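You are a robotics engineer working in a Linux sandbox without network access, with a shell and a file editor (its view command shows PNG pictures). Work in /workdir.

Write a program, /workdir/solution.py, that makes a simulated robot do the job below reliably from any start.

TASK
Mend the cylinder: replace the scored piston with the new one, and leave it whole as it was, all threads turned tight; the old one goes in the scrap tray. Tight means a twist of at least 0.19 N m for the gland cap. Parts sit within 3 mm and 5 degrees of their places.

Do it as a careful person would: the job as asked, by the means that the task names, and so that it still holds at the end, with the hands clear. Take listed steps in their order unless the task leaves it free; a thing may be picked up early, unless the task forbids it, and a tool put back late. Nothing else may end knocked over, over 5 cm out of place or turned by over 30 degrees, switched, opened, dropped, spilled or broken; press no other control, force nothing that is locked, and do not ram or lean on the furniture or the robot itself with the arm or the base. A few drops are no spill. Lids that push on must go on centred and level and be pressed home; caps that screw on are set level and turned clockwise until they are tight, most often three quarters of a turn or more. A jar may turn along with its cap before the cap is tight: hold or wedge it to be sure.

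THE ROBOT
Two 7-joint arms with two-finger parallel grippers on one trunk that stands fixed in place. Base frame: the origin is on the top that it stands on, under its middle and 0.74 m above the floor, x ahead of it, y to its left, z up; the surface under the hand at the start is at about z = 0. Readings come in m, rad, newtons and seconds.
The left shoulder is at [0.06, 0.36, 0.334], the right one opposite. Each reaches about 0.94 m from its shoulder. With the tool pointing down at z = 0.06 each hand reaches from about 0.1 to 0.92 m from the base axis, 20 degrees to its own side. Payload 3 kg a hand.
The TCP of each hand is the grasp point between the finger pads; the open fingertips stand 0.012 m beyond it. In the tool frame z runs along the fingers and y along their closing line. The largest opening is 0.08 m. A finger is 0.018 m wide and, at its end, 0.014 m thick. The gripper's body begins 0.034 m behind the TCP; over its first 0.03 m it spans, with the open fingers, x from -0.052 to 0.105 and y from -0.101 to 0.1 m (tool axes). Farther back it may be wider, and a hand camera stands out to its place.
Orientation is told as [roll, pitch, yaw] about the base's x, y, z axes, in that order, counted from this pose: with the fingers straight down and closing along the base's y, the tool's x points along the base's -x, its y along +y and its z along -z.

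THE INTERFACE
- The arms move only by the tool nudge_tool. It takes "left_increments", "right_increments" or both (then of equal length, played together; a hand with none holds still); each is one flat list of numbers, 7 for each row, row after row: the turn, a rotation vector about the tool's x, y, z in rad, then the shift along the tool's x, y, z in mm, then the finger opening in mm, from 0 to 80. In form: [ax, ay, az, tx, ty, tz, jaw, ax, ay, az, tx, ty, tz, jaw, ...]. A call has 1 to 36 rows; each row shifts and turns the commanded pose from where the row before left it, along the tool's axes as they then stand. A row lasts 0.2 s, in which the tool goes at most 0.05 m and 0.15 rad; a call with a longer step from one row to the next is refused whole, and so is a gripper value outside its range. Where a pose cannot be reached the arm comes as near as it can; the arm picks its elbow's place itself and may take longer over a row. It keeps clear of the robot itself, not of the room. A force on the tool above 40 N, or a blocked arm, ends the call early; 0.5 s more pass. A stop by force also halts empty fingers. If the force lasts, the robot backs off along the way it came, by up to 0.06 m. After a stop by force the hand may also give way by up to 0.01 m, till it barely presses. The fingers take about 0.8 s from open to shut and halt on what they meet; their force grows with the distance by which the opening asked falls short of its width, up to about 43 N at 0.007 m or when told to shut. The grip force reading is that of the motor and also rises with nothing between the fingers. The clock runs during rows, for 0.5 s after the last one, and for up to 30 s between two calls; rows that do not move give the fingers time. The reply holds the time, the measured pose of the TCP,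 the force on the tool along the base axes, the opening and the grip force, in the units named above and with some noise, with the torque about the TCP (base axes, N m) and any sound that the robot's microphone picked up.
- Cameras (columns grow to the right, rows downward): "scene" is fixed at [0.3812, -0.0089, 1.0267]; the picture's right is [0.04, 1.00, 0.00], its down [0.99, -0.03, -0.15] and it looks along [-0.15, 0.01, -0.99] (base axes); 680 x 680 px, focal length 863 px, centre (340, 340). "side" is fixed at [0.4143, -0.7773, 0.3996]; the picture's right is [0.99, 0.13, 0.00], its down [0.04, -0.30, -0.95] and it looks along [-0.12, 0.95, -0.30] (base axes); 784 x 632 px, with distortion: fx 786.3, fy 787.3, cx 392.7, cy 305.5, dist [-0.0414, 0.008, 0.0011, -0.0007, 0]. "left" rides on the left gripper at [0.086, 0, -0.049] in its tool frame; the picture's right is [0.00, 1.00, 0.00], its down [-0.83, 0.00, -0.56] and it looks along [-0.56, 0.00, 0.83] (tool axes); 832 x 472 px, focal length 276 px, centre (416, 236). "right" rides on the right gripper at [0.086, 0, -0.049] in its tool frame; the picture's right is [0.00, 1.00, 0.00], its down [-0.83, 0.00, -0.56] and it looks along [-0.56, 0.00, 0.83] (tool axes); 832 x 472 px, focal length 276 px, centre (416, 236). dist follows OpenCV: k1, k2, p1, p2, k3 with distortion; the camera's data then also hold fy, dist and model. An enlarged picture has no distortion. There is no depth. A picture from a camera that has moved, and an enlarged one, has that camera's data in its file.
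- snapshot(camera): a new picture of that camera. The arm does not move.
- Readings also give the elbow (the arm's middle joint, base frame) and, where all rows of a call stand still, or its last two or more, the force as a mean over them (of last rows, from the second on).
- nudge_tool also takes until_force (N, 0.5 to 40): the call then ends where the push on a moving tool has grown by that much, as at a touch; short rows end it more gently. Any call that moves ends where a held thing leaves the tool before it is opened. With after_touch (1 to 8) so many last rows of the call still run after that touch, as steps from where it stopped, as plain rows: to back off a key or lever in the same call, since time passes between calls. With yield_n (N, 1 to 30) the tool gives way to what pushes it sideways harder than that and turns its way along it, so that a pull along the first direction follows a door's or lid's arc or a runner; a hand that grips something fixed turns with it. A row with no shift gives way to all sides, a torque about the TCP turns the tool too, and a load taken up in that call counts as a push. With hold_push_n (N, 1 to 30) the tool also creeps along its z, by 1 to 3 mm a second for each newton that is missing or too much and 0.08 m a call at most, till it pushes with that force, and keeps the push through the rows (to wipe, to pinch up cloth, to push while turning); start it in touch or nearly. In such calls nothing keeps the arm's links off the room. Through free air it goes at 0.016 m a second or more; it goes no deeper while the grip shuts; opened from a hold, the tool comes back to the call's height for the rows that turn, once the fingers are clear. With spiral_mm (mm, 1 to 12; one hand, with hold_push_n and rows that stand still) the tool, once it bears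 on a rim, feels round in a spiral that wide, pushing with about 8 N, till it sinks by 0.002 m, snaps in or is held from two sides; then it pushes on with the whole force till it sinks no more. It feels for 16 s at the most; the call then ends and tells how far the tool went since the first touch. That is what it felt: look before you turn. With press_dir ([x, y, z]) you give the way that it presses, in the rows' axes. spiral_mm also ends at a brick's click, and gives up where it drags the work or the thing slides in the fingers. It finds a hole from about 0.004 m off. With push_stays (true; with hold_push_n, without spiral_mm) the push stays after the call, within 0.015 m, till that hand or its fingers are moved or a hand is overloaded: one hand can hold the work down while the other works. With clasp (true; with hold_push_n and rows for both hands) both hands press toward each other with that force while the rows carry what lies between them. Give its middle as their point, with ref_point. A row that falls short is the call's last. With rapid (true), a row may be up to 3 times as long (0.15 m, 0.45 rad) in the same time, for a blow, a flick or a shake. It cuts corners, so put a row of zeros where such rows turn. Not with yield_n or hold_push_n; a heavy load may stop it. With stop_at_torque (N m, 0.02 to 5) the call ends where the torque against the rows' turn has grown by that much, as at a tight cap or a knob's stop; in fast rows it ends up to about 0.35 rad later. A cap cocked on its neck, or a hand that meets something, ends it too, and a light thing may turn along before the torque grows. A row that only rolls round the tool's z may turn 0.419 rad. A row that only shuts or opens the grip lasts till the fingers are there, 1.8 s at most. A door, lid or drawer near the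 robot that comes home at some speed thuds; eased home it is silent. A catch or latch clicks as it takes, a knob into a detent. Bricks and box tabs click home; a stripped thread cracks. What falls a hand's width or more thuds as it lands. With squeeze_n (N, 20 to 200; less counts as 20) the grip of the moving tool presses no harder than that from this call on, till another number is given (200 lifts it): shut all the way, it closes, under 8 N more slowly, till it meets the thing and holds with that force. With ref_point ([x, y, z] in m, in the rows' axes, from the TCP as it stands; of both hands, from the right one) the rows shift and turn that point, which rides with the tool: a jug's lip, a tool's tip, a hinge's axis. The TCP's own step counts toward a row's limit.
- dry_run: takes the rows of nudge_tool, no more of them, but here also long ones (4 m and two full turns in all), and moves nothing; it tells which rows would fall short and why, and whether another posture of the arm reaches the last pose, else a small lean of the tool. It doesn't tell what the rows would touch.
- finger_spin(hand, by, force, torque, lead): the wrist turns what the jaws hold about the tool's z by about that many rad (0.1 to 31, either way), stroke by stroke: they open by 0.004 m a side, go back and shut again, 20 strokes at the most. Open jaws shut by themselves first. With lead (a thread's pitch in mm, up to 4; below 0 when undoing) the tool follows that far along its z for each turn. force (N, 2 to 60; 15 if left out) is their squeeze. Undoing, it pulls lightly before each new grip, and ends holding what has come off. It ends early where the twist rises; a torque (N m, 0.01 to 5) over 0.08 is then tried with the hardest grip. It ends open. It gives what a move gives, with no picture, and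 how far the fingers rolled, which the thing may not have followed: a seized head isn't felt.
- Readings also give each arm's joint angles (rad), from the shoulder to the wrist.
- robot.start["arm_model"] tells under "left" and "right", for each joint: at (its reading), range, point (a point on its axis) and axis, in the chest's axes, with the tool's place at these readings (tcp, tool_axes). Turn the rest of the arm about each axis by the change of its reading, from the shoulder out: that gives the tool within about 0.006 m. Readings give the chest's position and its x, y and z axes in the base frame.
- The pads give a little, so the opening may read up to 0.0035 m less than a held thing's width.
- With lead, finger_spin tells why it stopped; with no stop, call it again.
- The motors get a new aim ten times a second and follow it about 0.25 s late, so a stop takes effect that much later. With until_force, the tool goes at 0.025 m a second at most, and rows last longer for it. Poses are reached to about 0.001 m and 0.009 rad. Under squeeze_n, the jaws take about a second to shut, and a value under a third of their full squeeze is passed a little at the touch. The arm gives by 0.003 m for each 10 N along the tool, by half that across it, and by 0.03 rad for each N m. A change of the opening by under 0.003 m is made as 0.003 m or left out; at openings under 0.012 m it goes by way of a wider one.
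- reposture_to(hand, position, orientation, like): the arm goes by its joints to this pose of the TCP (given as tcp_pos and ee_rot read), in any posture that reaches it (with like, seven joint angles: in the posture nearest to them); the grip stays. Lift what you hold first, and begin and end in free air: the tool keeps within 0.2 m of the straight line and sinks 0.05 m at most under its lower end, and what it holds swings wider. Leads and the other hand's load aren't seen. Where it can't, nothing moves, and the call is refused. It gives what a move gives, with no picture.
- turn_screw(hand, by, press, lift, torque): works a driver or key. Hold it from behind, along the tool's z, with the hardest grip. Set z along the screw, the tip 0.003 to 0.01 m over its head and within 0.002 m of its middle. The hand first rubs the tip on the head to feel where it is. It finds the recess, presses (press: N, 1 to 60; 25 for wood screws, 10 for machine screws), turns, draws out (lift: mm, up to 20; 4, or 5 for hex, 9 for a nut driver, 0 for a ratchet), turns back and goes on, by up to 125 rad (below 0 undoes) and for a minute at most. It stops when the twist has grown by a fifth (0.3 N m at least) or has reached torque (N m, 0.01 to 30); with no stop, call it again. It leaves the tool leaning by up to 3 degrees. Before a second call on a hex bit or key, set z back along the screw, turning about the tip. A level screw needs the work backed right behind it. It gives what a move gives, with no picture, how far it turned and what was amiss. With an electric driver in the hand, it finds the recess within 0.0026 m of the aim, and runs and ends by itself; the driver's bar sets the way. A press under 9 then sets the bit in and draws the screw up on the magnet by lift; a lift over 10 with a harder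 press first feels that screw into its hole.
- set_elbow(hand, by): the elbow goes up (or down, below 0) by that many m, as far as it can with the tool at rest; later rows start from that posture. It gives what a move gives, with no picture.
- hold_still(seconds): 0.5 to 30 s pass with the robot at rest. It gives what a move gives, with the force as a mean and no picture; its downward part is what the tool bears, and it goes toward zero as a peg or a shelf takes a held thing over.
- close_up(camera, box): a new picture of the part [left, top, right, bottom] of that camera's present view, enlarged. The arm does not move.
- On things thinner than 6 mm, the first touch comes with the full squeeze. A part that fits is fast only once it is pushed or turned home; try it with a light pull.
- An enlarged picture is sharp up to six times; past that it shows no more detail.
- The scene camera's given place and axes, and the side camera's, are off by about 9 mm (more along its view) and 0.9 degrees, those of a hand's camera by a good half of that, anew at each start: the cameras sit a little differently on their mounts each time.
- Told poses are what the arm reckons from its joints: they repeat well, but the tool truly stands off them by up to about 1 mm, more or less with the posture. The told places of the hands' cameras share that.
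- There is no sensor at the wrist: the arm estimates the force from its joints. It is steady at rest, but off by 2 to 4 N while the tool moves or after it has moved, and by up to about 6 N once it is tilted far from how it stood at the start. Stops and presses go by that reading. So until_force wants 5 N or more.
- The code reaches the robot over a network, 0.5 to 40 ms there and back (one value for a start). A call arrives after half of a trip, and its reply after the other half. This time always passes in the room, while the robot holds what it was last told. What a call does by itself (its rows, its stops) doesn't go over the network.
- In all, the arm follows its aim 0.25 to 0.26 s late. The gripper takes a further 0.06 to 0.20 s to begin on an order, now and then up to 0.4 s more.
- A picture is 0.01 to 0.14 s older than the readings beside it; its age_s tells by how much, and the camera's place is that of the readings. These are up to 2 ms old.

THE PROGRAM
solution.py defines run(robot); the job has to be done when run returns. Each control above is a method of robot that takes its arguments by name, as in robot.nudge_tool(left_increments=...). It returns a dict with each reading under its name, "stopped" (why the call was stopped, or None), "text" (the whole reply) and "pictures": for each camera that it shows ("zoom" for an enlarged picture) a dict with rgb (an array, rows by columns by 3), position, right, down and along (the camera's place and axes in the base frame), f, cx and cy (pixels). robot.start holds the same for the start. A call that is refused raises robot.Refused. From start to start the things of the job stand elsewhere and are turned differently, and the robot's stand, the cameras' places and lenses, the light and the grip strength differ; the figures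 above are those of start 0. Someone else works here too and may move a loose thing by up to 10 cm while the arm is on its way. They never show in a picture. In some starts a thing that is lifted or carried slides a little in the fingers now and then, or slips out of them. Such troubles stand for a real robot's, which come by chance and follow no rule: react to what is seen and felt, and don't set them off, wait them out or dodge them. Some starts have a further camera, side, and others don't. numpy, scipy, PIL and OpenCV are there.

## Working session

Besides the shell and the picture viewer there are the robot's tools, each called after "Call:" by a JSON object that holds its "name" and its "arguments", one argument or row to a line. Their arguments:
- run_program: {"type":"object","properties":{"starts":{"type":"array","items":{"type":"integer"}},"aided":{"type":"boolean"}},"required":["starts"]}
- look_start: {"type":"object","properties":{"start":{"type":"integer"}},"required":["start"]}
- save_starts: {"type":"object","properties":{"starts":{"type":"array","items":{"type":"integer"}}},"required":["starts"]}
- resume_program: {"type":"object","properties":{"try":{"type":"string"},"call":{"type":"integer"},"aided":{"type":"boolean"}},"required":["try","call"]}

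Start 0 reads:
t: 0.0
left_tcp_pos: [0.4871, 0.2589, 0.3346]
left_ee_rot: [0.0, 0.001, 0.002]
left_wrist_force: [0.0, 0.0, 0.0]
left_torque: [0.0, 0.0, 0.0]
left_opening: 0.08
left_gripper_force: 0.0
left_joint angles: [0.136, -0.328, 0.089, 2.416, 0.035, 1.054, 0.206]
left_elbow: [0.0351, 0.3559, 0.6601]
right_tcp_pos: [0.5044, -0.2417, 0.3266]
right_ee_rot: [0.0, 0.0, 0.0]
right_wrist_force: [0.0, 0.0, 0.0]
right_torque: [0.0, 0.0, 0.0]
right_opening: 0.08
right_gripper_force: 0.0
right_joint angles: [0.14, -0.257, 0.115, 2.365, 0.033, 1.031, 0.234]
right_elbow: [0.0582, -0.351, 0.6601]
chest position: [-0.0, 0.0001, 0.3339]
chest axes: [[1.0, 0.0, 0.0], [0.0, 1.0, 0.0], [0.0, 0.0, 1.0]]
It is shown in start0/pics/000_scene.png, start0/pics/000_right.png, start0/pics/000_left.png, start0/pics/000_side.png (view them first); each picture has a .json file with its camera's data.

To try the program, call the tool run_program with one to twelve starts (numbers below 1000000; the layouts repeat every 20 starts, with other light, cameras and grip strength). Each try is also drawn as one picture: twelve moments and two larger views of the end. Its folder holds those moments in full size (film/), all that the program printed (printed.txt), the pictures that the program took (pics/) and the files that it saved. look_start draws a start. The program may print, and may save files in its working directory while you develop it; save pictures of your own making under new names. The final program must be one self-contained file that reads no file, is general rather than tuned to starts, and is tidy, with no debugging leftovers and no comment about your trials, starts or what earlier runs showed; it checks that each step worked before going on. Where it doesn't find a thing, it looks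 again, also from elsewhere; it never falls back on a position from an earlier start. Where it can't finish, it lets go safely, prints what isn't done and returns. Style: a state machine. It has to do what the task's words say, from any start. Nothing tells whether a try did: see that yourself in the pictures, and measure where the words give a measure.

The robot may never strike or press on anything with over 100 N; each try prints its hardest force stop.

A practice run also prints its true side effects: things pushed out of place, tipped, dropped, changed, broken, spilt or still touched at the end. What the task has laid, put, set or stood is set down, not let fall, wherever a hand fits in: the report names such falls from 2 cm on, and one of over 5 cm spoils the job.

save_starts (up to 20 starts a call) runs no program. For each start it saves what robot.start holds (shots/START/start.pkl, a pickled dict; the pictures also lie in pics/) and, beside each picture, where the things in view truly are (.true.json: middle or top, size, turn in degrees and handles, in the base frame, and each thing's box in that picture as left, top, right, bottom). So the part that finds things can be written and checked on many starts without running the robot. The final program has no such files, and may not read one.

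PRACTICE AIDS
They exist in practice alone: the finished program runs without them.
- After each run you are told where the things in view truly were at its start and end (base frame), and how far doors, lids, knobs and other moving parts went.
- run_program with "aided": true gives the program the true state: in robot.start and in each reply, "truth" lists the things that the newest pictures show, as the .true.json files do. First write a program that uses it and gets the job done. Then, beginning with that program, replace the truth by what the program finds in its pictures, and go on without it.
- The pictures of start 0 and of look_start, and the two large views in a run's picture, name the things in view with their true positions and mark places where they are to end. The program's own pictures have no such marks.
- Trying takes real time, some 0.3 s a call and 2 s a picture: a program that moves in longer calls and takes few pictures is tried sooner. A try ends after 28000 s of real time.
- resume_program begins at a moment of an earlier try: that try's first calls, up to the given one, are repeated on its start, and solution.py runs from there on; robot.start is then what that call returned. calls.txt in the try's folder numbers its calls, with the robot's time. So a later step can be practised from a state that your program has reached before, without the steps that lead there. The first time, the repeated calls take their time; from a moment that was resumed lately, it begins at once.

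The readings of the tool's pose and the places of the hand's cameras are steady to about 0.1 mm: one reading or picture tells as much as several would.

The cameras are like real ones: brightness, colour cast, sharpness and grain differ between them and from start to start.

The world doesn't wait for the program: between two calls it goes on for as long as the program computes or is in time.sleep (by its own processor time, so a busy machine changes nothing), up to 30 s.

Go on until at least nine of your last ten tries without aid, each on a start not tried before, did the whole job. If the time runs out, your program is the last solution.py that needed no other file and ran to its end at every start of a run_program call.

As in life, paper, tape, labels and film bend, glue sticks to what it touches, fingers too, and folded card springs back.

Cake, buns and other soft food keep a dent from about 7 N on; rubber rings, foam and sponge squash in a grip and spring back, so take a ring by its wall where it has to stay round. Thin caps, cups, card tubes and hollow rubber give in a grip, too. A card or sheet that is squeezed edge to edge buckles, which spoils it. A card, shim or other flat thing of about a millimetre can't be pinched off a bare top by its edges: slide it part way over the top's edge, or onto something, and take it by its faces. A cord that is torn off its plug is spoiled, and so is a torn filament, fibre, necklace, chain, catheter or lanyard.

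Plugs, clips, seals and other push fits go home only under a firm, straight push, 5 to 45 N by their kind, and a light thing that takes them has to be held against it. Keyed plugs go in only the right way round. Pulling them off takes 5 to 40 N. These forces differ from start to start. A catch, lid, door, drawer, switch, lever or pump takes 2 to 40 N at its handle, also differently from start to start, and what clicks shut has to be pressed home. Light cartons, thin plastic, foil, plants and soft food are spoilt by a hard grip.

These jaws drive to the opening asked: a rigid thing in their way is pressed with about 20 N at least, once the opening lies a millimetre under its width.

```bash
cd /workdir; ls -laR . | head -50; for f in start0/pics/*.json; do echo $f; cat $f; echo; done; nproc; free -g; python3 --version
```

```text
.:
total 16
drwxr-xr-x  4 agent agent 4096 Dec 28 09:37 .
drwxr-xr-x 22 root  root  4096 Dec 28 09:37 ..
drwxr-xr-x  2 agent agent 4096 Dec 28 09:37 pics
drwxr-xr-x  3 agent agent 4096 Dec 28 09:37 start0

./pics:
total 8
drwxr-xr-x 2 agent agent 4096 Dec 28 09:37 .
drwxr-xr-x 4 agent agent 4096 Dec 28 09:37 ..

./start0:
total 12
drwxr-xr-x 3 agent agent 4096 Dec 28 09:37 .
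drwxr-xr-x 4 agent agent 4096 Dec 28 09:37 ..
drwxr-xr-x 2 agent agent 4096 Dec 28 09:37 pics

./start0/pics:
total 2256
drwxr-xr-x 2 agent agent   4096 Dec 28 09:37 .
drwxr-xr-x 3 agent agent   4096 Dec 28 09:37 ..
-rw-r--r-- 1 agent agent    186 Jan  1  1970 000_left.json
-rw-r--r-- 1 agent agent 425215 Jan  1  1970 000_left.png
-rw-r--r-- 1 agent agent    194 Jan  1  1970 000_right.json
-rw-r--r-- 1 agent agent 507329 Jan  1  1970 000_right.png
-rw-r--r-- 1 agent agent    197 Jan  1  1970 000_scene.json
-rw-r--r-- 1 agent agent 677757 Jan  1  1970 000_scene.png
-rw-r--r-- 1 agent agent    276 Jan  1  1970 000_side.json
-rw-r--r-- 1 agent agent 671455 Jan  1  1970 000_side.png
start0/pics/000_left.json
{"position": [0.4004, 0.2589, 0.384], "right": [-0.0016, 1.0, -0.0], "down": [0.8286, 0.0014, 0.56], "along": [0.56, 0.001, -0.8286], "f": 275.6, "cx": 416.0, "cy": 236.0, "age_s": 0.04}
start0/pics/000_right.json
{"position": [0.4188, -0.2416, 0.3762], "right": [0.0002, 1.0, 0.0008], "down": [0.8278, -0.0006, 0.561], "along": [0.561, 0.0005, -0.8278], "f": 275.6, "cx": 416.0, "cy": 236.0, "age_s": 0.032}
start0/pics/000_scene.json
{"position": [0.3812, -0.0089, 1.0267], "right": [0.0351, 0.9994, 0.0], "down": [0.9884, -0.0347, -0.1478], "along": [-0.1477, 0.0052, -0.989], "f": 863.1, "cx": 340.0, "cy": 340.0, "age_s": 0.032}
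start0/pics/000_side.json
{"position": [0.4143, -0.7773, 0.3996], "right": [0.9916, 0.1294, 0.0], "down": [0.0389, -0.2982, -0.9537], "along": [-0.1234, 0.9457, -0.3008], "f": 786.3, "cx": 392.7, "cy": 305.5, "fy": 787.3, "dist": [-0.0414, 0.008, 0.0011, -0.0007, 0], "model": "radial", "age_s": 0.038}
2
               total        used        free      shared  buff/cache   available
Mem:               3           0           3           0           0           3
Swap:              0           0           0
Python 3.13.15
```

View /workdir/start0/pics/000_scene.png

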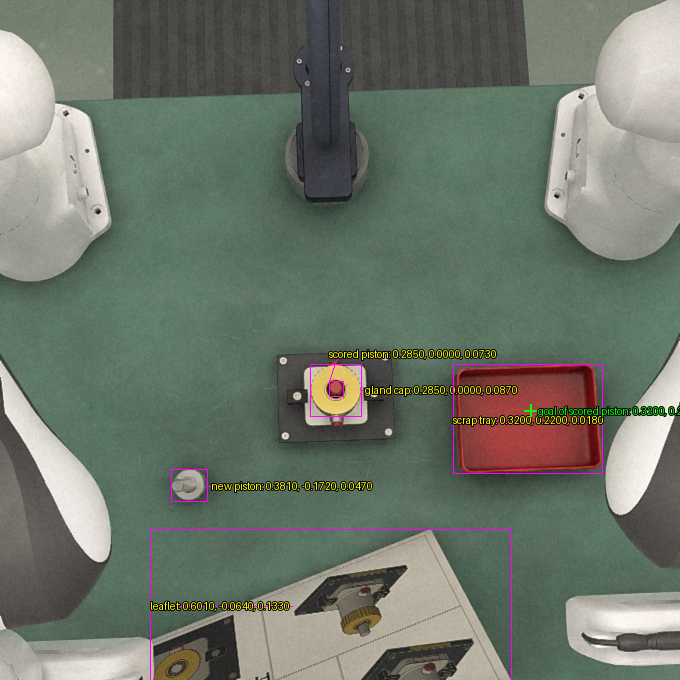

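View /workdir/start0/pics/000_right.png

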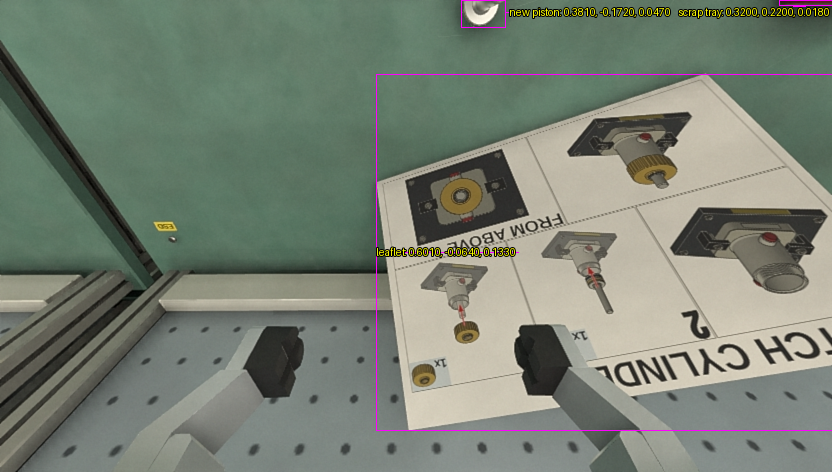

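View /workdir/start0/pics/000_left.png

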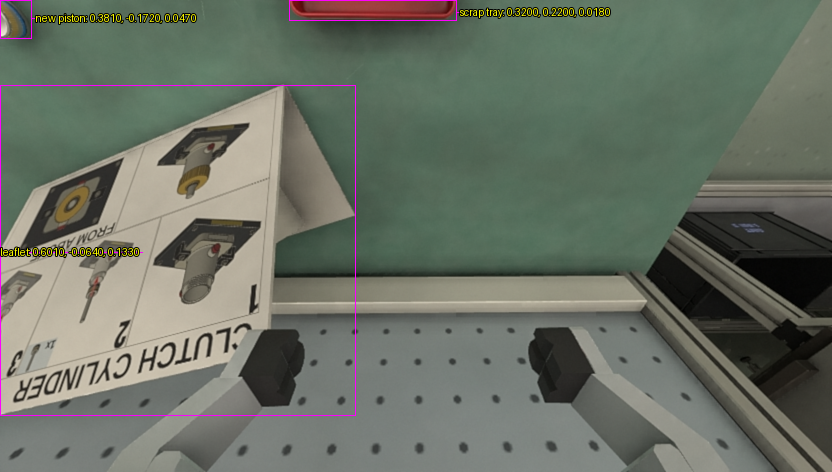

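View /workdir/start0/pics/000_side.png

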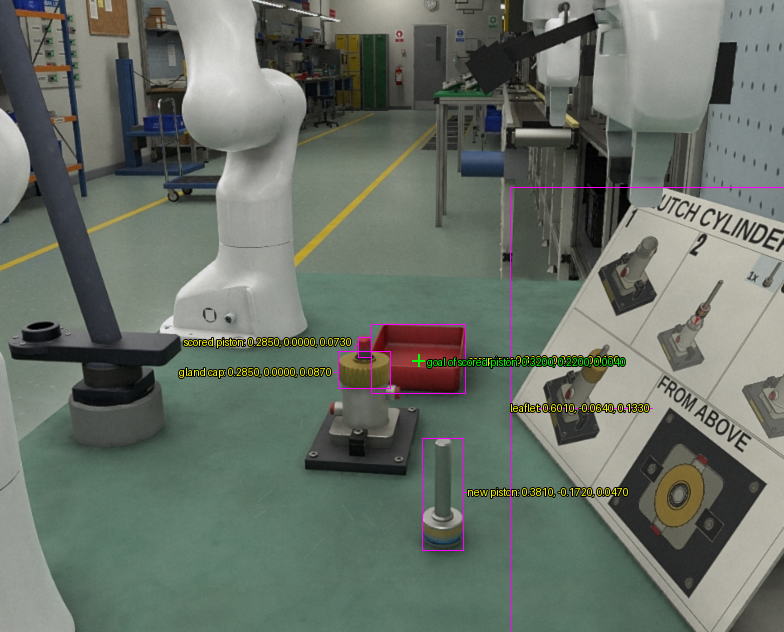

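Call:
{"name": "save_starts", "arguments": {
  "starts": [0,1,2,3,4,5,6,7,8,9,10,11,12,13,14,15,16,17,18,19]
}}

```text
shots/0: start.pkl, pics/000_scene.true.json, pics/000_right.true.json, pics/000_left.true.json, pics/000_side.true.json
shots/1: start.pkl, pics/000_scene.true.json, pics/000_right.true.json, pics/000_left.true.json, pics/000_side.true.json
shots/2: start.pkl, pics/000_scene.true.json, pics/000_right.true.json, pics/000_left.true.json, pics/000_side.true.json
shots/3: start.pkl, pics/000_scene.true.json, pics/000_right.true.json, pics/000_left.true.json, pics/000_side.true.json
shots/4: start.pkl, pics/000_scene.true.json, pics/000_right.true.json, pics/000_left.true.json, pics/000_side.true.json
shots/5: start.pkl, pics/000_scene.true.json, pics/000_right.true.json, pics/000_left.true.json, pics/000_side.true.json
shots/6: start.pkl, pics/000_scene.true.json, pics/000_right.true.json, pics/000_left.true.json, pics/000_side.true.json
shots/7: start.pkl, pics/000_scene.true.json, pics/000_right.true.json, pics/000_left.true.json, pics/000_side.true.json
shots/8: start.pkl, pics/000_scene.true.json, pics/000_right.true.json, pics/000_left.true.json, pics/000_side.true.json
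shots/9: start.pkl, pics/000_scene.true.json, pics/000_right.true.json, pics/000_left.true.json, pics/000_side.true.json
shots/10: start.pkl, pics/000_scene.true.json, pics/000_right.true.json, pics/000_left.true.json, pics/000_side.true.json
shots/11: start.pkl, pics/000_scene.true.json, pics/000_right.true.json, pics/000_left.true.json, pics/000_side.true.json
shots/12: start.pkl, pics/000_scene.true.json, pics/000_right.true.json, pics/000_left.true.json, pics/000_side.true.json
shots/13: start.pkl, pics/000_scene.true.json, pics/000_right.true.json, pics/000_left.true.json, pics/000_side.true.json
shots/14: start.pkl, pics/000_scene.true.json, pics/000_right.true.json, pics/000_left.true.json, pics/000_side.true.json
shots/15: start.pkl, pics/000_scene.true.json, pics/000_right.true.json, pics/000_left.true.json, pics/000_side.true.json
shots/16: start.pkl, pics/000_scene.true.json, pics/000_right.true.json, pics/000_left.true.json, pics/000_side.true.json
shots/17: start.pkl, pics/000_scene.true.json, pics/000_right.true.json, pics/000_left.true.json, pics/000_side.true.json
shots/18: start.pkl, pics/000_scene.true.json, pics/000_right.true.json, pics/000_left.true.json, pics/000_side.true.json
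shots/19: start.pkl, pics/000_scene.true.json, pics/000_right.true.json, pics/000_left.true.json, pics/000_side.true.json
```

```bash
cd /workdir; ls -R shots/0; cat shots/0/pics/000_scene.true.json; echo; python3 -c "
import pickle
s=pickle.load(open('shots/0/start.pkl','rb'))
for k,v in s.items():
    if k=='pictures':
        for c,p in v.items():
            print(c,{a:(b if a!='rgb' else b.shape) for a,b in p.items()})
    else: print(k,':',v)
"; pip list 2>/dev/null
```

```text
shots/0:
pics
start.pkl

shots/0/pics:
000_left.json
000_left.png
000_left.true.json
000_right.json
000_right.png
000_right.true.json
000_scene.json
000_scene.png
000_scene.true.json
000_side.json
000_side.png
000_side.true.json
{"time_s": 0.0, "things": [{"name": "new piston", "centre": [0.381, -0.172, 0.047], "size": [0.036, 0.036, 0.094], "yaw": 179.0, "tilt": 0, "foot_top_z": [0.0, 0.094], "box": [171, 469, 207, 501]}, {"name": "gland cap", "centre": [0.285, 0.0, 0.087], "size": [0.054, 0.054, 0.026], "yaw": -90.0, "tilt": 0, "foot_top_z": [0.074, 0.1], "box": [310, 364, 361, 416]}, {"name": "scored piston", "centre": [0.285, 0.0, 0.073], "size": [0.036, 0.036, 0.094], "yaw": -90.0, "tilt": 0, "foot_top_z": [0.026, 0.12], "box": [329, 381, 343, 396]}, {"name": "scrap tray", "top": [0.32, 0.22, 0.004], "size": [0.152, 0.112], "yaw": -90.0}, {"name": "leaflet", "centre": [0.601, -0.064, 0.133], "size": [0.42, 0.193, 0.265], "yaw": -71.0, "tilt": 0, "foot_top_z": [0.0, 0.265], "box": [150, 529, 511, 680]}, {"name": "scrap tray", "centre": [0.32, 0.22, 0.018], "size": [0.16, 0.12, 0.035], "yaw": -90.0, "tilt": 0, "foot_top_z": [0.0, 0.035], "box": [453, 364, 602, 473]}]}
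stopped : None
text : t: 0.0
left_tcp_pos: [0.4871, 0.2589, 0.3346]
left_ee_rot: [0.0, 0.001, 0.002]
left_wrist_force: [0.0, 0.0, 0.0]
left_torque: [0.0, 0.0, 0.0]
left_opening: 0.08
left_gripper_force: 0.0
left_joint angles: [0.136, -0.328, 0.089, 2.416, 0.035, 1.054, 0.206]
left_elbow: [0.0351, 0.3559, 0.6601]
right_tcp_pos: [0.5044, -0.2417, 0.3266]
right_ee_rot: [0.0, 0.0, 0.0]
right_wrist_force: [0.0, 0.0, 0.0]
right_torque: [0.0, 0.0, 0.0]
right_opening: 0.08
right_gripper_force: 0.0
right_joint angles: [0.14, -0.257, 0.115, 2.365, 0.033, 1.031, 0.234]
right_elbow: [0.0582, -0.351, 0.6601]
chest position: [-0.0, 0.0001, 0.3339]
chest axes: [[1.0, 0.0, 0.0], [0.0, 1.0, 0.0], [0.0, 0.0, 1.0]]
t : 0.0
left_tcp_pos : [0.4871, 0.2589, 0.3346]
left_ee_rot : [0.0, 0.001, 0.002]
left_wrist_force : [0.0, 0.0, 0.0]
left_torque : [0.0, 0.0, 0.0]
left_opening : 0.08
left_gripper_force : 0.0
left_joint angles : [0.136, -0.328, 0.089, 2.416, 0.035, 1.054, 0.206]
left_elbow : [0.0351, 0.3559, 0.6601]
right_tcp_pos : [0.5044, -0.2417, 0.3266]
right_ee_rot : [0.0, 0.0, 0.0]
right_wrist_force : [0.0, 0.0, 0.0]
right_torque : [0.0, 0.0, 0.0]
right_opening : 0.08
right_gripper_force : 0.0
right_joint angles : [0.14, -0.257, 0.115, 2.365, 0.033, 1.031, 0.234]
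right_elbow : [0.0582, -0.351, 0.6601]
chest position : [-0.0, 0.0001, 0.3339]
chest axes : [[1.0, 0.0, 0.0], [0.0, 1.0, 0.0], [0.0, 0.0, 1.0]]
scene {'position': array([ 0.3812, -0.0089,  1.0267]), 'right': array([0.0351, 0.9994, 0.    ]), 'down': array([ 0.9884, -0.0347, -0.1478]), 'along': array([-0.1477,  0.0052, -0.989 ]), 'f': 863.1, 'cx': 340.0, 'cy': 340.0, 'age_s': 0.032, 'rgb': (680, 680, 3)}
right {'position': array([ 0.4188, -0.2416,  0.3762]), 'right': array([2.e-04, 1.e+00, 8.e-04]), 'down': array([ 8.278e-01, -6.000e-04,  5.610e-01]), 'along': array([ 5.610e-01,  5.000e-04, -8.278e-01]), 'f': 275.6, 'cx': 416.0, 'cy': 236.0, 'age_s': 0.032, 'rgb': (472, 832, 3)}
left {'position': array([0.4004, 0.2589, 0.384 ]), 'right': array([-0.0016,  1.    , -0.    ]), 'down': array([0.8286, 0.0014, 0.56  ]), 'along': array([ 0.56  ,  0.001 , -0.8286]), 'f': 275.6, 'cx': 416.0, 'cy': 236.0, 'age_s': 0.04, 'rgb': (472, 832, 3)}
side {'position': array([ 0.4143, -0.7773,  0.3996]), 'right': array([0.9916, 0.1294, 0.    ]), 'down': array([ 0.0389, -0.2982, -0.9537]), 'along': array([-0.1234,  0.9457, -0.3008]), 'f': 786.3, 'cx': 392.7, 'cy': 305.5, 'fy': 787.3, 'dist': array([-0.0414,  0.008 ,  0.0011, -0.0007,  0.    ]), 'model': 'radial', 'age_s': 0.038, 'rgb': (632, 784, 3)}
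arm_model : {'left': {'at': [0.13683, -0.32882, 0.08971, 2.41536, 0.03421, 1.05505, 0.20595], 'range': [[-2.86234, 2.86234], [-1.72788, 1.72788], [-2.86234, 2.86234], [0.10472, 3.03687], [-2.86234, 2.86234], [-0.57596, 3.12414], [-3.64774, 2.07694]], 'point': [[0.06, 0.36, 0.0], [0.06, 0.36, 0.0], [-0.0411, 0.3739, 0.2991], [0.0349, 0.356, 0.3256], [0.4011, 0.277, 0.2076], [0.4011, 0.277, 0.2076], [0.4872, 0.259, 0.1005]], 'axis': [[0.0, 0.0, -1.0], [0.1363, 0.9907, 0.0], [0.3199, -0.044, -0.9464], [0.2197, 0.9751, 0.0289], [-0.8512, 0.1771, 0.4941], [0.2033, 0.9791, -0.0008], [0.0011, 0.0006, 1.0]], 'slides': [False, False, False, False, False, False, False], 'tcp': [0.487, 0.259, 0.0005], 'tool_axes': [[-1.0, -0.0011, 0.0011], [-0.0011, 1.0, -0.0006], [-0.0011, -0.0006, -1.0]]}, 'right': {'at': [0.14032, -0.25587, 0.11449, 2.36544, 0.03386, 1.03062, 0.23387], 'range': [[-2.86234, 2.86234], [-1.72788, 1.72788], [-2.86234, 2.86234], [0.10472, 3.03687], [-2.86234, 2.86234], [-0.57596, 3.12414], [-3.64774, 2.07694]], 'point': [[0.06, -0.36, 0.0], [0.06, -0.36, 0.0], [-0.0192, -0.3712, 0.3057], [0.058, -0.3508, 0.3265], [0.419, -0.262, 0.1997], [0.419, -0.262, 0.1997], [0.5046, -0.2416, 0.0927]], 'axis': [[0.0, 0.0, 1.0], [-0.1398, 0.9902, 0.0], [-0.2506, -0.0354, 0.9675], [-0.2483, 0.9683, -0.0289], [0.8343, 0.1986, -0.5143], [-0.2315, 0.9728, 0.0002], [-0.0001, 0.0002, -1.0]], 'slides': [False, False, False, False, False, False, False], 'tcp': [0.5046, -0.2416, -0.0073], 'tool_axes': [[-1.0, 0.0003, 0.0001], [0.0003, 1.0, 0.0002], [-0.0001, 0.0002, -1.0]]}}
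```

```bash
cd /workdir; python3 -c "
import pickle,json,numpy as np,cv2
ims=[]
for i in range(20):
    s=pickle.load(open(f'shots/{i}/start.pkl','rb'))
    t=json.load(open(f'shots/{i}/pics/000_scene.true.json'))
    print(i,list(s['pictures'].keys()), s['pictures']['scene']['rgb'].shape, np.round(s['pictures']['scene']['position'],3), s['pictures']['scene']['f'], s['left_tcp_pos'], s['right_tcp_pos'])
    print('   ',t)
    im=cv2.resize(s['pictures']['scene']['rgb'],(400,400),interpolation=cv2.INTER_AREA)[:,:,::-1].copy()
    cv2.putText(im,str(i),(5,25),0,0.9,(0,255,255),2)
    ims.append(im)
cv2.imwrite('pics/all_scene.png',np.vstack([np.hstack(ims[r*5:r*5+5]) for r in range(4)]))
"
```

```text
0 ['scene', 'right', 'left', 'side'] (680, 680, 3) [ 0.381 -0.009  1.027] 863.1 [0.4871, 0.2589, 0.3346] [0.5044, -0.2417, 0.3266]
    {'time_s': 0.0, 'things': [{'name': 'new piston', 'centre': [0.381, -0.172, 0.047], 'size': [0.036, 0.036, 0.094], 'yaw': 179.0, 'tilt': 0, 'foot_top_z': [0.0, 0.094], 'box': [171, 469, 207, 501]}, {'name': 'gland cap', 'centre': [0.285, 0.0, 0.087], 'size': [0.054, 0.054, 0.026], 'yaw': -90.0, 'tilt': 0, 'foot_top_z': [0.074, 0.1], 'box': [310, 364, 361, 416]}, {'name': 'scored piston', 'centre': [0.285, 0.0, 0.073], 'size': [0.036, 0.036, 0.094], 'yaw': -90.0, 'tilt': 0, 'foot_top_z': [0.026, 0.12], 'box': [329, 381, 343, 396]}, {'name': 'scrap tray', 'top': [0.32, 0.22, 0.004], 'size': [0.152, 0.112], 'yaw': -90.0}, {'name': 'leaflet', 'centre': [0.601, -0.064, 0.133], 'size': [0.42, 0.193, 0.265], 'yaw': -71.0, 'tilt': 0, 'foot_top_z': [0.0, 0.265], 'box': [150, 529, 511, 680]}, {'name': 'scrap tray', 'centre': [0.32, 0.22, 0.018], 'size': [0.16, 0.12, 0.035], 'yaw': -90.0, 'tilt': 0, 'foot_top_z': [0.0, 0.035], 'box': [453, 364, 602, 473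]}]}
1 ['scene', 'right', 'left', 'side'] (680, 680, 3) [0.128 0.286 0.98 ] 796.8 [0.5716, 0.3238, 0.2954] [0.5237, -0.1373, 0.2963]
    {'time_s': 0.0, 'things': [{'name': 'new piston', 'centre': [0.256, -0.097, 0.047], 'size': [0.036, 0.036, 0.094], 'yaw': 63.0, 'tilt': 0, 'foot_top_z': [0.0, 0.094], 'box': [395, 297, 423, 344]}, {'name': 'gland cap', 'centre': [0.335, 0.0, 0.087], 'size': [0.054, 0.054, 0.026], 'yaw': -90.0, 'tilt': 0, 'foot_top_z': [0.074, 0.1], 'box': [293, 318, 340, 367]}, {'name': 'scored piston', 'centre': [0.335, 0.0, 0.073], 'size': [0.036, 0.036, 0.094], 'yaw': -90.0, 'tilt': 0, 'foot_top_z': [0.026, 0.12], 'box': [310, 327, 322, 344]}, {'name': 'scrap tray', 'top': [0.37, 0.22, 0.004], 'size': [0.152, 0.112], 'yaw': -90.0}, {'name': 'leaflet', 'centre': [0.623, -0.053, 0.133], 'size': [0.42, 0.193, 0.265], 'yaw': -101.0, 'tilt': 0, 'foot_top_z': [0.0, 0.265], 'box': [0, 21, 307, 396]}, {'name': 'scrap tray', 'centre': [0.37, 0.22, 0.018], 'size': [0.16, 0.12, 0.035], 'yaw': -90.0, 'tilt': 0, 'foot_top_z': [0.0, 0.035], 'box': [122, 422, 278, 588]}]}
2 ['scene', 'right', 'left', 'side'] (680, 680, 3) [ 0.038 -0.004  1.009] 622.2 [0.6254, 0.2593, 0.3687] [0.649, -0.1883, 0.3211]
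    {'time_s': 0.0, 'things': [{'name': 'new piston', 'centre': [0.226, -0.187, 0.047], 'size': [0.036, 0.036, 0.094], 'yaw': -146.0, 'tilt': 0, 'foot_top_z': [0.0, 0.094], 'box': [454, 437, 481, 463]}, {'name': 'gland cap', 'centre': [0.285, 0.0, 0.087], 'size': [0.054, 0.054, 0.026], 'yaw': -90.0, 'tilt': 0, 'foot_top_z': [0.074, 0.1], 'box': [336, 378, 371, 415]}, {'name': 'scored piston', 'centre': [0.285, 0.0, 0.073], 'size': [0.036, 0.036, 0.094], 'yaw': -90.0, 'tilt': 0, 'foot_top_z': [0.026, 0.12], 'box': [349, 386, 358, 399]}, {'name': 'scrap tray', 'top': [0.32, 0.22, 0.004], 'size': [0.152, 0.112], 'yaw': -90.0}, {'name': 'leaflet', 'centre': [0.557, -0.1, 0.133], 'size': [0.42, 0.193, 0.265], 'yaw': -107.0, 'tilt': 0, 'foot_top_z': [0.0, 0.265], 'box': [290, 110, 593, 352]}]}
3 ['scene', 'right', 'left', 'side'] (680, 680, 3) [ 0.408 -0.146  1.01 ] 780.9 [0.6443, 0.1731, 0.2928] [0.5203, -0.3247, 0.305]
    {'time_s': 0.0, 'things': [{'name': 'new piston', 'centre': [0.276, -0.196, 0.047], 'size': [0.036, 0.036, 0.094], 'yaw': 123.0, 'tilt': 0, 'foot_top_z': [0.0, 0.094], 'box': [232, 401, 262, 430]}, {'name': 'gland cap', 'centre': [0.335, -0.05, 0.087], 'size': [0.054, 0.054, 0.026], 'yaw': -90.0, 'tilt': 0, 'foot_top_z': [0.074, 0.1], 'box': [348, 360, 395, 408]}, {'name': 'scored piston', 'centre': [0.335, -0.05, 0.073], 'size': [0.036, 0.036, 0.094], 'yaw': -90.0, 'tilt': 0, 'foot_top_z': [0.026, 0.12], 'box': [366, 375, 379, 389]}, {'name': 'scrap tray', 'top': [0.37, 0.17, 0.004], 'size': [0.152, 0.112], 'yaw': -90.0}, {'name': 'leaflet', 'centre': [0.594, -0.018, 0.133], 'size': [0.42, 0.193, 0.265], 'yaw': -75.0, 'tilt': 0, 'foot_top_z': [0.0, 0.265], 'box': [336, 375, 680, 680]}, {'name': 'scrap tray', 'centre': [0.37, 0.17, 0.018], 'size': [0.16, 0.12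, 0.035], 'yaw': -90.0, 'tilt': 0, 'foot_top_z': [0.0, 0.035], 'box': [452, 248, 608, 391]}]}
4 ['scene', 'right', 'left', 'side'] (680, 680, 3) [ 0.138 -0.099  1.055] 701.6 [0.6783, 0.1049, 0.2837] [0.4043, -0.3924, 0.318]
    {'time_s': 0.0, 'things': [{'name': 'new piston', 'centre': [0.174, -0.254, 0.047], 'size': [0.036, 0.036, 0.094], 'yaw': -82.0, 'tilt': 0, 'foot_top_z': [0.0, 0.094], 'box': [406, 322, 432, 346]}, {'name': 'gland cap', 'centre': [0.285, -0.1, 0.087], 'size': [0.054, 0.054, 0.026], 'yaw': -90.0, 'tilt': 0, 'foot_top_z': [0.074, 0.1], 'box': [295, 231, 335, 272]}, {'name': 'scored piston', 'centre': [0.285, -0.1, 0.073], 'size': [0.036, 0.036, 0.094], 'yaw': -90.0, 'tilt': 0, 'foot_top_z': [0.026, 0.12], 'box': [310, 242, 320, 255]}, {'name': 'scrap tray', 'top': [0.32, 0.12, 0.004], 'size': [0.152, 0.112], 'yaw': -90.0}, {'name': 'leaflet', 'centre': [0.555, -0.104, 0.133], 'size': [0.42, 0.193, 0.265], 'yaw': -77.0, 'tilt': 0, 'foot_top_z': [0.0, 0.265], 'box': [131, 0, 478, 173]}]}
5 ['scene', 'right', 'left', 'side'] (680, 680, 3) [0.434 0.064 0.988] 711.2 [0.6185, 0.0829, 0.2775] [0.4307, -0.3448, 0.3564]
    {'time_s': 0.0, 'things': [{'name': 'new piston', 'centre': [0.34, -0.274, 0.047], 'size': [0.036, 0.036, 0.094], 'yaw': -86.0, 'tilt': 0, 'foot_top_z': [0.0, 0.094], 'box': [152, 361, 185, 395]}, {'name': 'gland cap', 'centre': [0.235, -0.1, 0.087], 'size': [0.054, 0.054, 0.026], 'yaw': -90.0, 'tilt': 0, 'foot_top_z': [0.074, 0.1], 'box': [291, 348, 332, 391]}, {'name': 'scored piston', 'centre': [0.235, -0.1, 0.073], 'size': [0.036, 0.036, 0.094], 'yaw': -90.0, 'tilt': 0, 'foot_top_z': [0.026, 0.12], 'box': [305, 357, 317, 371]}, {'name': 'scrap tray', 'top': [0.27, 0.12, 0.004], 'size': [0.152, 0.112], 'yaw': -90.0}, {'name': 'leaflet',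 'centre': [0.54, -0.179, 0.133], 'size': [0.42, 0.193, 0.265], 'yaw': -99.0, 'tilt': 0, 'foot_top_z': [0.0, 0.265], 'box': [0, 390, 283, 680]}, {'name': 'scrap tray', 'centre': [0.27, 0.12, 0.018], 'size': [0.16, 0.12, 0.035], 'yaw': -90.0, 'tilt': 0, 'foot_top_z': [0.0, 0.035], 'box': [366, 419, 510, 527]}]}
6 ['scene', 'right', 'left', 'side'] (680, 680, 3) [ 0.005 -0.004  0.977] 798.9 [0.5988, 0.2939, 0.2916] [0.5026, -0.1711, 0.3178]
    {'time_s': 0.0, 'things': [{'name': 'new piston', 'centre': [0.286, -0.237, 0.047], 'size': [0.036, 0.036, 0.094], 'yaw': -153.0, 'tilt': 0, 'foot_top_z': [0.0, 0.094], 'box': [523, 407, 562, 449]}, {'name': 'gland cap', 'centre': [0.285, 0.0, 0.087], 'size': [0.054, 0.054, 0.026], 'yaw': -90.0, 'tilt': 0, 'foot_top_z': [0.074, 0.1], 'box': [324, 387, 372, 437]}, {'name': 'scored piston', 'centre': [0.285, 0.0, 0.073], 'size': [0.036, 0.036, 0.094], 'yaw': -90.0, 'tilt': 0, 'foot_top_z': [0.026, 0.12], 'box': [342, 397, 354, 414]}, {'name': 'scrap tray', 'top': [0.32, 0.22, 0.004], 'size': [0.152, 0.112], 'yaw': -90.0}, {'name': 'leaflet', 'centre': [0.6, 0.05, 0.133], 'size': [0.42, 0.193, 0.265], 'yaw': -106.0, 'tilt': 0, 'foot_top_z': [0.0, 0.265], 'box': [150, 10, 494, 313]}, {'name': 'scrap tray', 'centre': [0.32, 0.22, 0.018], 'size': [0.16, 0.12, 0.035], 'yaw': -90.0, 'tilt': 0, 'foot_top_z': [0.0, 0.035], 'box': [99, 347, 240, 448]}]}
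7 ['scene', 'right', 'left', 'side'] (680, 680, 3) [ 0.117 -0.098  1.   ] 762.8 [0.6393, 0.2475, 0.303] [0.5706, -0.2724, 0.3105]
    {'time_s': 0.0, 'things': [{'name': 'new piston', 'centre': [0.313, -0.177, 0.047], 'size': [0.036, 0.036, 0.094], 'yaw': 158.0, 'tilt': 0, 'foot_top_z': [0.0, 0.094], 'box': [465, 410, 498, 439]}, {'name': 'gland cap', 'centre': [0.335, -0.05, 0.087], 'size': [0.054, 0.054, 0.026], 'yaw': -90.0, 'tilt': 0, 'foot_top_z': [0.074, 0.1], 'box': [389, 321, 435, 368]}, {'name': 'scored piston', 'centre': [0.335, -0.05, 0.073], 'size': [0.036, 0.036, 0.094], 'yaw': -90.0, 'tilt': 0, 'foot_top_z': [0.026, 0.12], 'box': [406, 332, 420, 347]}, {'name': 'scrap tray', 'top': [0.37, 0.17, 0.004], 'size': [0.152, 0.112], 'yaw': -90.0}, {'name': 'leaflet', 'centre': [0.644, 0.017, 0.133], 'size': [0.42, 0.193, 0.265], 'yaw': -92.0, 'tilt': 0, 'foot_top_z': [0.0, 0.265], 'box': [325, 0, 680, 291]}, {'name': 'scrap tray', 'centre': [0.37, 0.17, 0.018], 'size': [0.16, 0.12, 0.035], 'yaw': -90.0, 'tilt': 0, 'foot_top_z': [0.0, 0.035], 'box': [211, 178, 356, 313]}]}
8 ['scene', 'right', 'left', 'side'] (680, 680, 3) [ 0.068 -0.072  0.935] 750.0 [0.4662, 0.3394, 0.3585] [0.5476, -0.1162, 0.2772]
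    {'time_s': 0.0, 'things': [{'name': 'new piston', 'centre': [0.373, -0.07, 0.047], 'size': [0.036, 0.036, 0.094], 'yaw': 2.0, 'tilt': 0, 'foot_top_z': [0.0, 0.094], 'box': [455, 436, 486, 475]}, {'name': 'gland cap', 'centre': [0.285, 0.05, 0.087], 'size': [0.054, 0.054, 0.026], 'yaw': -90.0, 'tilt': 0, 'foot_top_z': [0.074, 0.1], 'box': [330, 426, 377, 476]}, {'name': 'scored piston', 'centre': [0.285, 0.05, 0.073], 'size': [0.036, 0.036, 0.094], 'yaw': -90.0, 'tilt': 0, 'foot_top_z': [0.026, 0.12], 'box': [348, 437, 360, 453]}, {'name': 'scrap tray', 'top': [0.32, 0.27, 0.004], 'size': [0.152, 0.112], 'yaw': -90.0}, {'name': 'leaflet', 'centre': [0.556, 0.114, 0.133], 'size': [0.42, 0.193, 0.265], 'yaw': -90.0, 'tilt': 0, 'foot_top_z': [0.0, 0.265], 'box': [258, 64, 592, 417]}, {'name': 'scrap tray', 'centre': [0.32, 0.27, 0.018], 'size': [0.16, 0.12, 0.035], 'yaw': -90.0, 'tilt': 0, 'foot_top_z': [0.0, 0.035], 'box': [155, 290, 301, 423]}]}
9 ['scene', 'right', 'left', 'side'] (680, 680, 3) [0.266 0.068 1.018] 841.5 [0.5555, 0.1614, 0.3413] [0.5705, -0.3032, 0.3399]
    {'time_s': 0.0, 'things': [{'name': 'new piston', 'centre': [0.363, -0.161, 0.047], 'size': [0.036, 0.036, 0.094], 'yaw': 96.0, 'tilt': 0, 'foot_top_z': [0.0, 0.094], 'box': [256, 264, 286, 302]}, {'name': 'gland cap', 'centre': [0.335, -0.05, 0.087], 'size': [0.054, 0.054, 0.026], 'yaw': -90.0, 'tilt': 0, 'foot_top_z': [0.074, 0.1], 'box': [254, 345, 304, 396]}, {'name': 'scored piston', 'centre': [0.335, -0.05, 0.073], 'size': [0.036, 0.036, 0.094], 'yaw': -90.0, 'tilt': 0, 'foot_top_z': [0.026, 0.12], 'box': [271, 360, 285, 375]}, {'name': 'scrap tray', 'top': [0.37, 0.17, 0.004], 'size': [0.152, 0.112], 'yaw': -90.0}, {'name': 'leaflet', 'centre': [0.593, -0.168, 0.133], 'size': [0.42, 0.193, 0.265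], 'yaw': -93.0, 'tilt': 0, 'foot_top_z': [0.0, 0.265], 'box': [0, 38, 193, 445]}, {'name': 'scrap tray', 'centre': [0.37, 0.17, 0.018], 'size': [0.16, 0.12, 0.035], 'yaw': -90.0, 'tilt': 0, 'foot_top_z': [0.0, 0.035], 'box': [170, 490, 291, 644]}]}
10 ['scene', 'right', 'left', 'side'] (680, 680, 3) [ 0.041 -0.112  0.933] 742.7 [0.5732, 0.1418, 0.3648] [0.5351, -0.2186, 0.3845]
    {'time_s': 0.0, 'things': [{'name': 'new piston', 'centre': [0.415, -0.124, 0.047], 'size': [0.036, 0.036, 0.094], 'yaw': 164.0, 'tilt': 0, 'foot_top_z': [0.0, 0.094], 'box': [465, 382, 497, 425]}, {'name': 'gland cap', 'centre': [0.335, -0.05, 0.087], 'size': [0.054, 0.054, 0.026], 'yaw': -90.0, 'tilt': 0, 'foot_top_z': [0.074, 0.1], 'box': [385, 397, 432, 446]}, {'name': 'scored piston', 'centre': [0.335, -0.05, 0.073], 'size': [0.036, 0.036, 0.094], 'yaw': -90.0, 'tilt': 0, 'foot_top_z': [0.026, 0.12], 'box': [403, 406, 417, 423]}, {'name': 'scrap tray', 'top': [0.37, 0.17, 0.004], 'size': [0.152, 0.112], 'yaw': -90.0}, {'name': 'leaflet', 'centre': [0.594, 0.007, 0.133], 'size': [0.42, 0.193, 0.265], 'yaw': -83.0, 'tilt': 0, 'foot_top_z': [0.0, 0.265], 'box': [276, 73, 658, 369]}, {'name': 'scrap tray', 'centre': [0.37, 0.17, 0.018], 'size': [0.16, 0.12, 0.035], 'yaw': -90.0, 'tilt': 0, 'foot_top_z': [0.0, 0.035], 'box': [189, 288, 333, 413]}]}
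11 ['scene', 'right', 'left', 'side'] (680, 680, 3) [ 0.077 -0.024  0.949] 910.5 [0.5356, 0.0495, 0.3407] [0.4312, -0.3578, 0.3438]
    {'time_s': 0.0, 'things': [{'name': 'new piston', 'centre': [0.38, -0.256, 0.047], 'size': [0.036, 0.036, 0.094], 'yaw': -132.0, 'tilt': 0, 'foot_top_z': [0.0, 0.094], 'box': [524, 231, 566, 283]}, {'name': 'gland cap', 'centre': [0.285, -0.1, 0.087], 'size': [0.054, 0.054, 0.026], 'yaw': -90.0, 'tilt': 0, 'foot_top_z': [0.074, 0.1], 'box': [382, 312, 439, 371]}, {'name': 'scored piston', 'centre': [0.285, -0.1, 0.073], 'size': [0.036, 0.036, 0.094], 'yaw': -90.0, 'tilt': 0, 'foot_top_z': [0.026, 0.12], 'box': [404, 326, 420, 345]}, {'name': 'scrap tray', 'top': [0.32, 0.12, 0.004], 'size': [0.152, 0.112], 'yaw': -90.0}, {'name': 'leaflet', 'centre': [0.576, -0.061, 0.133], 'size': [0.42, 0.193, 0.265], 'yaw': -103.0, 'tilt': 0, 'foot_top_z': [0.0, 0.265], 'box': [141, 0, 586, 219]}, {'name': 'scrap tray', 'centre': [0.32, 0.12, 0.018], 'size': [0.16, 0.12, 0.035], 'yaw': -90.0, 'tilt': 0, 'foot_top_z': [0.0, 0.035], 'box': [115, 275, 274, 401]}]}
12 ['scene', 'right', 'left', 'side'] (680, 680, 3) [0.31  0.177 1.361] 934.1 [0.6254, 0.2262, 0.3394] [0.5179, -0.2655, 0.3624]
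    {'time_s': 0.0, 'things': [{'name': 'new piston', 'centre': [0.446, -0.182, 0.047], 'size': [0.036, 0.036, 0.094], 'yaw': 90.0, 'tilt': 0, 'foot_top_z': [0.0, 0.094], 'box': [240, 217, 265, 250]}, {'name': 'gland cap', 'centre': [0.335, -0.05, 0.087], 'size': [0.054, 0.054, 0.026], 'yaw': -90.0, 'tilt': 0, 'foot_top_z': [0.074, 0.1], 'box': [307, 295, 347, 336]}, {'name': 'scored piston', 'centre': [0.335, -0.05, 0.073], 'size': [0.036, 0.036, 0.094], 'yaw': -90.0, 'tilt': 0, 'foot_top_z': [0.026, 0.12], 'box': [322, 306, 332, 318]}, {'name': 'scrap tray', 'top': [0.37, 0.17, 0.004], 'size': [0.152, 0.112], 'yaw': -90.0}, {'name': 'leaflet', 'centre': [0.631, -0.156, 0.133], 'size': [0.42, 0.193, 0.265], 'yaw': -97.0, 'tilt': 0, 'foot_top_z': [0.0, 0.265], 'box': [6, 38, 212, 404]}, {'name': 'scrap tray', 'centre': [0.37, 0.17, 0.018], 'size': [0.16, 0.12, 0.035], 'yaw': -90.0, 'tilt': 0, 'foot_top_z': [0.0, 0.035], 'box': [261, 419, 347, 534]}]}
13 ['scene', 'right', 'left', 'side'] (680, 680, 3) [-0.089  0.006  0.884] 267.4 [0.5408, 0.1935, 0.3258] [0.6229, -0.2896, 0.3444]
    {'time_s': 0.0, 'things': [{'name': 'new piston', 'centre': [0.23, -0.202, 0.047], 'size': [0.036, 0.036, 0.094], 'yaw': 123.0, 'tilt': 0, 'foot_top_z': [0.0, 0.094], 'box': [402, 379, 416, 395]}, {'name': 'gland cap', 'centre': [0.335, -0.05, 0.087], 'size': [0.054, 0.054, 0.026], 'yaw': -90.0, 'tilt': 0, 'foot_top_z': [0.074, 0.1], 'box': [357, 340, 374, 357]}, {'name': 'scored piston', 'centre': [0.335, -0.05, 0.073], 'size': [0.036, 0.036, 0.094], 'yaw': -90.0, 'tilt': 0, 'foot_top_z': [0.026, 0.12]}, {'name': 'scrap tray', 'top': [0.37, 0.17, 0.004], 'size': [0.152, 0.112], 'yaw': -90.0}, {'name': 'leaflet', 'centre': [0.513, -0.179, 0.133], 'size': [0.42, 0.193, 0.265], 'yaw': -92.0, 'tilt':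 0, 'foot_top_z': [0.0, 0.265], 'box': [343, 254, 484, 347]}, {'name': 'scrap tray', 'centre': [0.37, 0.17, 0.018], 'size': [0.16, 0.12, 0.035], 'yaw': -90.0, 'tilt': 0, 'foot_top_z': [0.0, 0.035], 'box': [279, 326, 328, 361]}]}
14 ['scene', 'right', 'left', 'side'] (680, 680, 3) [ 0.027 -0.148  0.97 ] 662.0 [0.5255, 0.0799, 0.328] [0.4459, -0.3891, 0.3178]
    {'time_s': 0.0, 'things': [{'name': 'new piston', 'centre': [0.249, -0.195, 0.047], 'size': [0.036, 0.036, 0.094], 'yaw': 17.0, 'tilt': 0, 'foot_top_z': [0.0, 0.094], 'box': [438, 406, 466, 435]}, {'name': 'gland cap', 'centre': [0.235, -0.1, 0.087], 'size': [0.054, 0.054, 0.026], 'yaw': -90.0, 'tilt': 0, 'foot_top_z': [0.074, 0.1], 'box': [373, 364, 414, 406]}, {'name': 'scored piston', 'centre': [0.235, -0.1, 0.073], 'size': [0.036, 0.036, 0.094], 'yaw': -90.0, 'tilt': 0, 'foot_top_z': [0.026, 0.12], 'box': [389, 374, 400, 388]}, {'name': 'scrap tray', 'top': [0.27, 0.12, 0.004], 'size': [0.152, 0.112], 'yaw': -90.0}, {'name': 'leaflet', 'centre': [0.521, -0.02, 0.133], 'size': [0.42, 0.193, 0.265], 'yaw': -83.0, 'tilt': 0, 'foot_top_z': [0.0, 0.265], 'box': [292, 44, 643, 324]}, {'name': 'scrap tray', 'centre': [0.27, 0.12, 0.018], 'size': [0.16, 0.12, 0.035], 'yaw': -90.0, 'tilt': 0, 'foot_top_z': [0.0, 0.035], 'box': [212, 244, 340, 361]}]}
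15 ['scene', 'right', 'left', 'side'] (680, 680, 3) [ 0.069 -0.207  0.947] 803.2 [0.5611, 0.1335, 0.3462] [0.4735, -0.299, 0.3177]
    {'time_s': 0.0, 'things': [{'name': 'new piston', 'centre': [0.406, -0.198, 0.047], 'size': [0.036, 0.036, 0.094], 'yaw': 57.0, 'tilt': 0, 'foot_top_z': [0.0, 0.094], 'box': [535, 506, 576, 548]}, {'name': 'gland cap', 'centre': [0.335, -0.05, 0.087], 'size': [0.054, 0.054, 0.026], 'yaw': -90.0, 'tilt': 0, 'foot_top_z': [0.074, 0.1], 'box': [401, 439, 451, 490]}, {'name': 'scored piston', 'centre': [0.335, -0.05, 0.073], 'size': [0.036, 0.036, 0.094], 'yaw': -90.0, 'tilt': 0, 'foot_top_z': [0.026, 0.12], 'box': [420, 448, 435, 466]}, {'name': 'scrap tray', 'top': [0.37, 0.17, 0.004], 'size': [0.152, 0.112], 'yaw': -90.0}, {'name': 'leaflet', 'centre': [0.639, 0.047, 0.133], 'size': [0.42, 0.193, 0.265], 'yaw': -103.0, 'tilt': 0, 'foot_top_z': [0.0, 0.265], 'box': [380, 85, 680, 446]}, {'name': 'scrap tray', 'centre': [0.37, 0.17, 0.018], 'size': [0.16, 0.12, 0.035], 'yaw': -90.0, 'tilt': 0, 'foot_top_z': [0.0, 0.035], 'box': [244, 279, 390, 419]}]}
16 ['scene', 'right', 'left', 'side'] (680, 680, 3) [0.124 0.003 0.968] 934.1 [0.6087, 0.1834, 0.2892] [0.5426, -0.2801, 0.3554]
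    {'time_s': 0.0, 'things': [{'name': 'new piston', 'centre': [0.364, -0.177, 0.047], 'size': [0.036, 0.036, 0.094], 'yaw': 0.0, 'tilt': 0, 'foot_top_z': [0.0, 0.094], 'box': [472, 276, 510, 323]}, {'name': 'gland cap', 'centre': [0.335, -0.05, 0.087], 'size': [0.054, 0.054, 0.026], 'yaw': -90.0, 'tilt': 0, 'foot_top_z': [0.074, 0.1], 'box': [345, 292, 402, 352]}, {'name': 'scored piston', 'centre': [0.335, -0.05, 0.073], 'size': [0.036, 0.036, 0.094], 'yaw': -90.0, 'tilt': 0, 'foot_top_z': [0.026, 0.12], 'box': [367, 306, 382, 325]}, {'name': 'scrap tray', 'top': [0.37, 0.17, 0.004], 'size': [0.152, 0.112], 'yaw': -90.0}, {'name': 'leaflet', 'centre': [0.626, 0.064, 0.133], 'size': [0.42, 0.193, 0.265], 'yaw': -87.0, 'tilt': 0, 'foot_top_z': [0.0, 0.265], 'box': [10, 0, 453, 196]}, {'name': 'scrap tray', 'centre': [0.37, 0.17, 0.018], 'size': [0.16, 0.12, 0.035], 'yaw': -90.0, 'tilt': 0, 'foot_top_z': [0.0, 0.035], 'box': [78, 255, 239, 381]}]}
17 ['scene', 'right', 'left', 'side'] (680, 680, 3) [ 0.435 -0.116  1.042] 741.2 [0.6082, 0.2193, 0.2804] [0.5735, -0.3737, 0.3507]
    {'time_s': 0.0, 'things': [{'name': 'new piston', 'centre': [0.36, -0.187, 0.047], 'size': [0.036, 0.036, 0.094], 'yaw': 54.0, 'tilt': 0, 'foot_top_z': [0.0, 0.094], 'box': [275, 368, 302, 394]}, {'name': 'gland cap', 'centre': [0.335, -0.05, 0.087], 'size': [0.054, 0.054, 0.026], 'yaw': -90.0, 'tilt': 0, 'foot_top_z': [0.074, 0.1], 'box': [363, 319, 406, 363]}, {'name': 'scored piston', 'centre': [0.335, -0.05, 0.073], 'size': [0.036, 0.036, 0.094], 'yaw': -90.0, 'tilt': 0, 'foot_top_z': [0.026, 0.12], 'box': [379, 332, 391, 345]}, {'name': 'scrap tray', 'top': [0.37, 0.17, 0.004], 'size': [0.152, 0.112], 'yaw': -90.0}, {'name': 'leaflet', 'centre': [0.643, -0.144, 0.133], 'size': [0.42, 0.193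, 0.265], 'yaw': -79.0, 'tilt': 0, 'foot_top_z': [0.0, 0.265], 'box': [181, 459, 569, 680]}, {'name': 'scrap tray', 'centre': [0.37, 0.17, 0.018], 'size': [0.16, 0.12, 0.035], 'yaw': -90.0, 'tilt': 0, 'foot_top_z': [0.0, 0.035], 'box': [477, 291, 610, 396]}]}
18 ['scene', 'right', 'left', 'side'] (680, 680, 3) [ 0.066 -0.122  0.951] 796.0 [0.4763, 0.2959, 0.3101] [0.5426, -0.1386, 0.2767]
    {'time_s': 0.0, 'things': [{'name': 'new piston', 'centre': [0.449, -0.025, 0.047], 'size': [0.036, 0.036, 0.094], 'yaw': -172.0, 'tilt': 0, 'foot_top_z': [0.0, 0.094], 'box': [417, 349, 446, 395]}, {'name': 'gland cap', 'centre': [0.335, 0.0, 0.087], 'size': [0.054, 0.054, 0.026], 'yaw': -90.0, 'tilt': 0, 'foot_top_z': [0.074, 0.1], 'box': [347, 398, 395, 449]}, {'name': 'scored piston', 'centre': [0.335, 0.0, 0.073], 'size': [0.036, 0.036, 0.094], 'yaw': -90.0, 'tilt': 0, 'foot_top_z': [0.026, 0.12], 'box': [365, 408, 378, 425]}, {'name': 'scrap tray', 'top': [0.37, 0.22, 0.004], 'size': [0.152, 0.112], 'yaw': -90.0}, {'name': 'leaflet', 'centre': [0.609, -0.077, 0.133], 'size': [0.42, 0.193, 0.265], 'yaw': -87.0, 'tilt': 0, 'foot_top_z': [0.0, 0.265], 'box': [352, 82, 672, 439]}, {'name': 'scrap tray', 'centre': [0.37, 0.22, 0.018], 'size': [0.16, 0.12, 0.035], 'yaw': -90.0, 'tilt': 0, 'foot_top_z': [0.0, 0.035], 'box': [162, 266, 312, 400]}]}
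19 ['scene', 'right', 'left', 'side'] (680, 680, 3) [0.238 0.011 1.   ] 843.2 [0.4704, 0.2418, 0.3183] [0.5933, -0.177, 0.312]
    {'time_s': 0.0, 'things': [{'name': 'new piston', 'centre': [0.313, -0.15, 0.047], 'size': [0.036, 0.036, 0.094], 'yaw': -23.0, 'tilt': 0, 'foot_top_z': [0.0, 0.094], 'box': [435, 288, 467, 320]}, {'name': 'gland cap', 'centre': [0.335, 0.0, 0.087], 'size': [0.054, 0.054, 0.026], 'yaw': -90.0, 'tilt': 0, 'foot_top_z': [0.074, 0.1], 'box': [298, 295, 348, 347]}, {'name': 'scored piston', 'centre': [0.335, 0.0, 0.073], 'size': [0.036, 0.036, 0.094], 'yaw': -90.0, 'tilt': 0, 'foot_top_z': [0.026, 0.12], 'box': [316, 311, 329, 326]}, {'name': 'scrap tray', 'top': [0.37, 0.22, 0.004], 'size': [0.152, 0.112], 'yaw': -90.0}, {'name': 'scrap tray', 'centre': [0.37, 0.22, 0.018], 'size': [0.16, 0.12, 0.035], 'yaw': -90.0, 'tilt': 0, 'foot_top_z': [0.0, 0.035], 'box': [57, 290, 217, 429]}, {'name': 'leaflet', 'centre': [0.605, 0.057, 0.133], 'size': [0.42, 0.193, 0.265], 'yaw': -82.0, 'tilt': 0, 'foot_top_z': [0.0, 0.265], 'box': [0, 0, 399, 281]}]}
```

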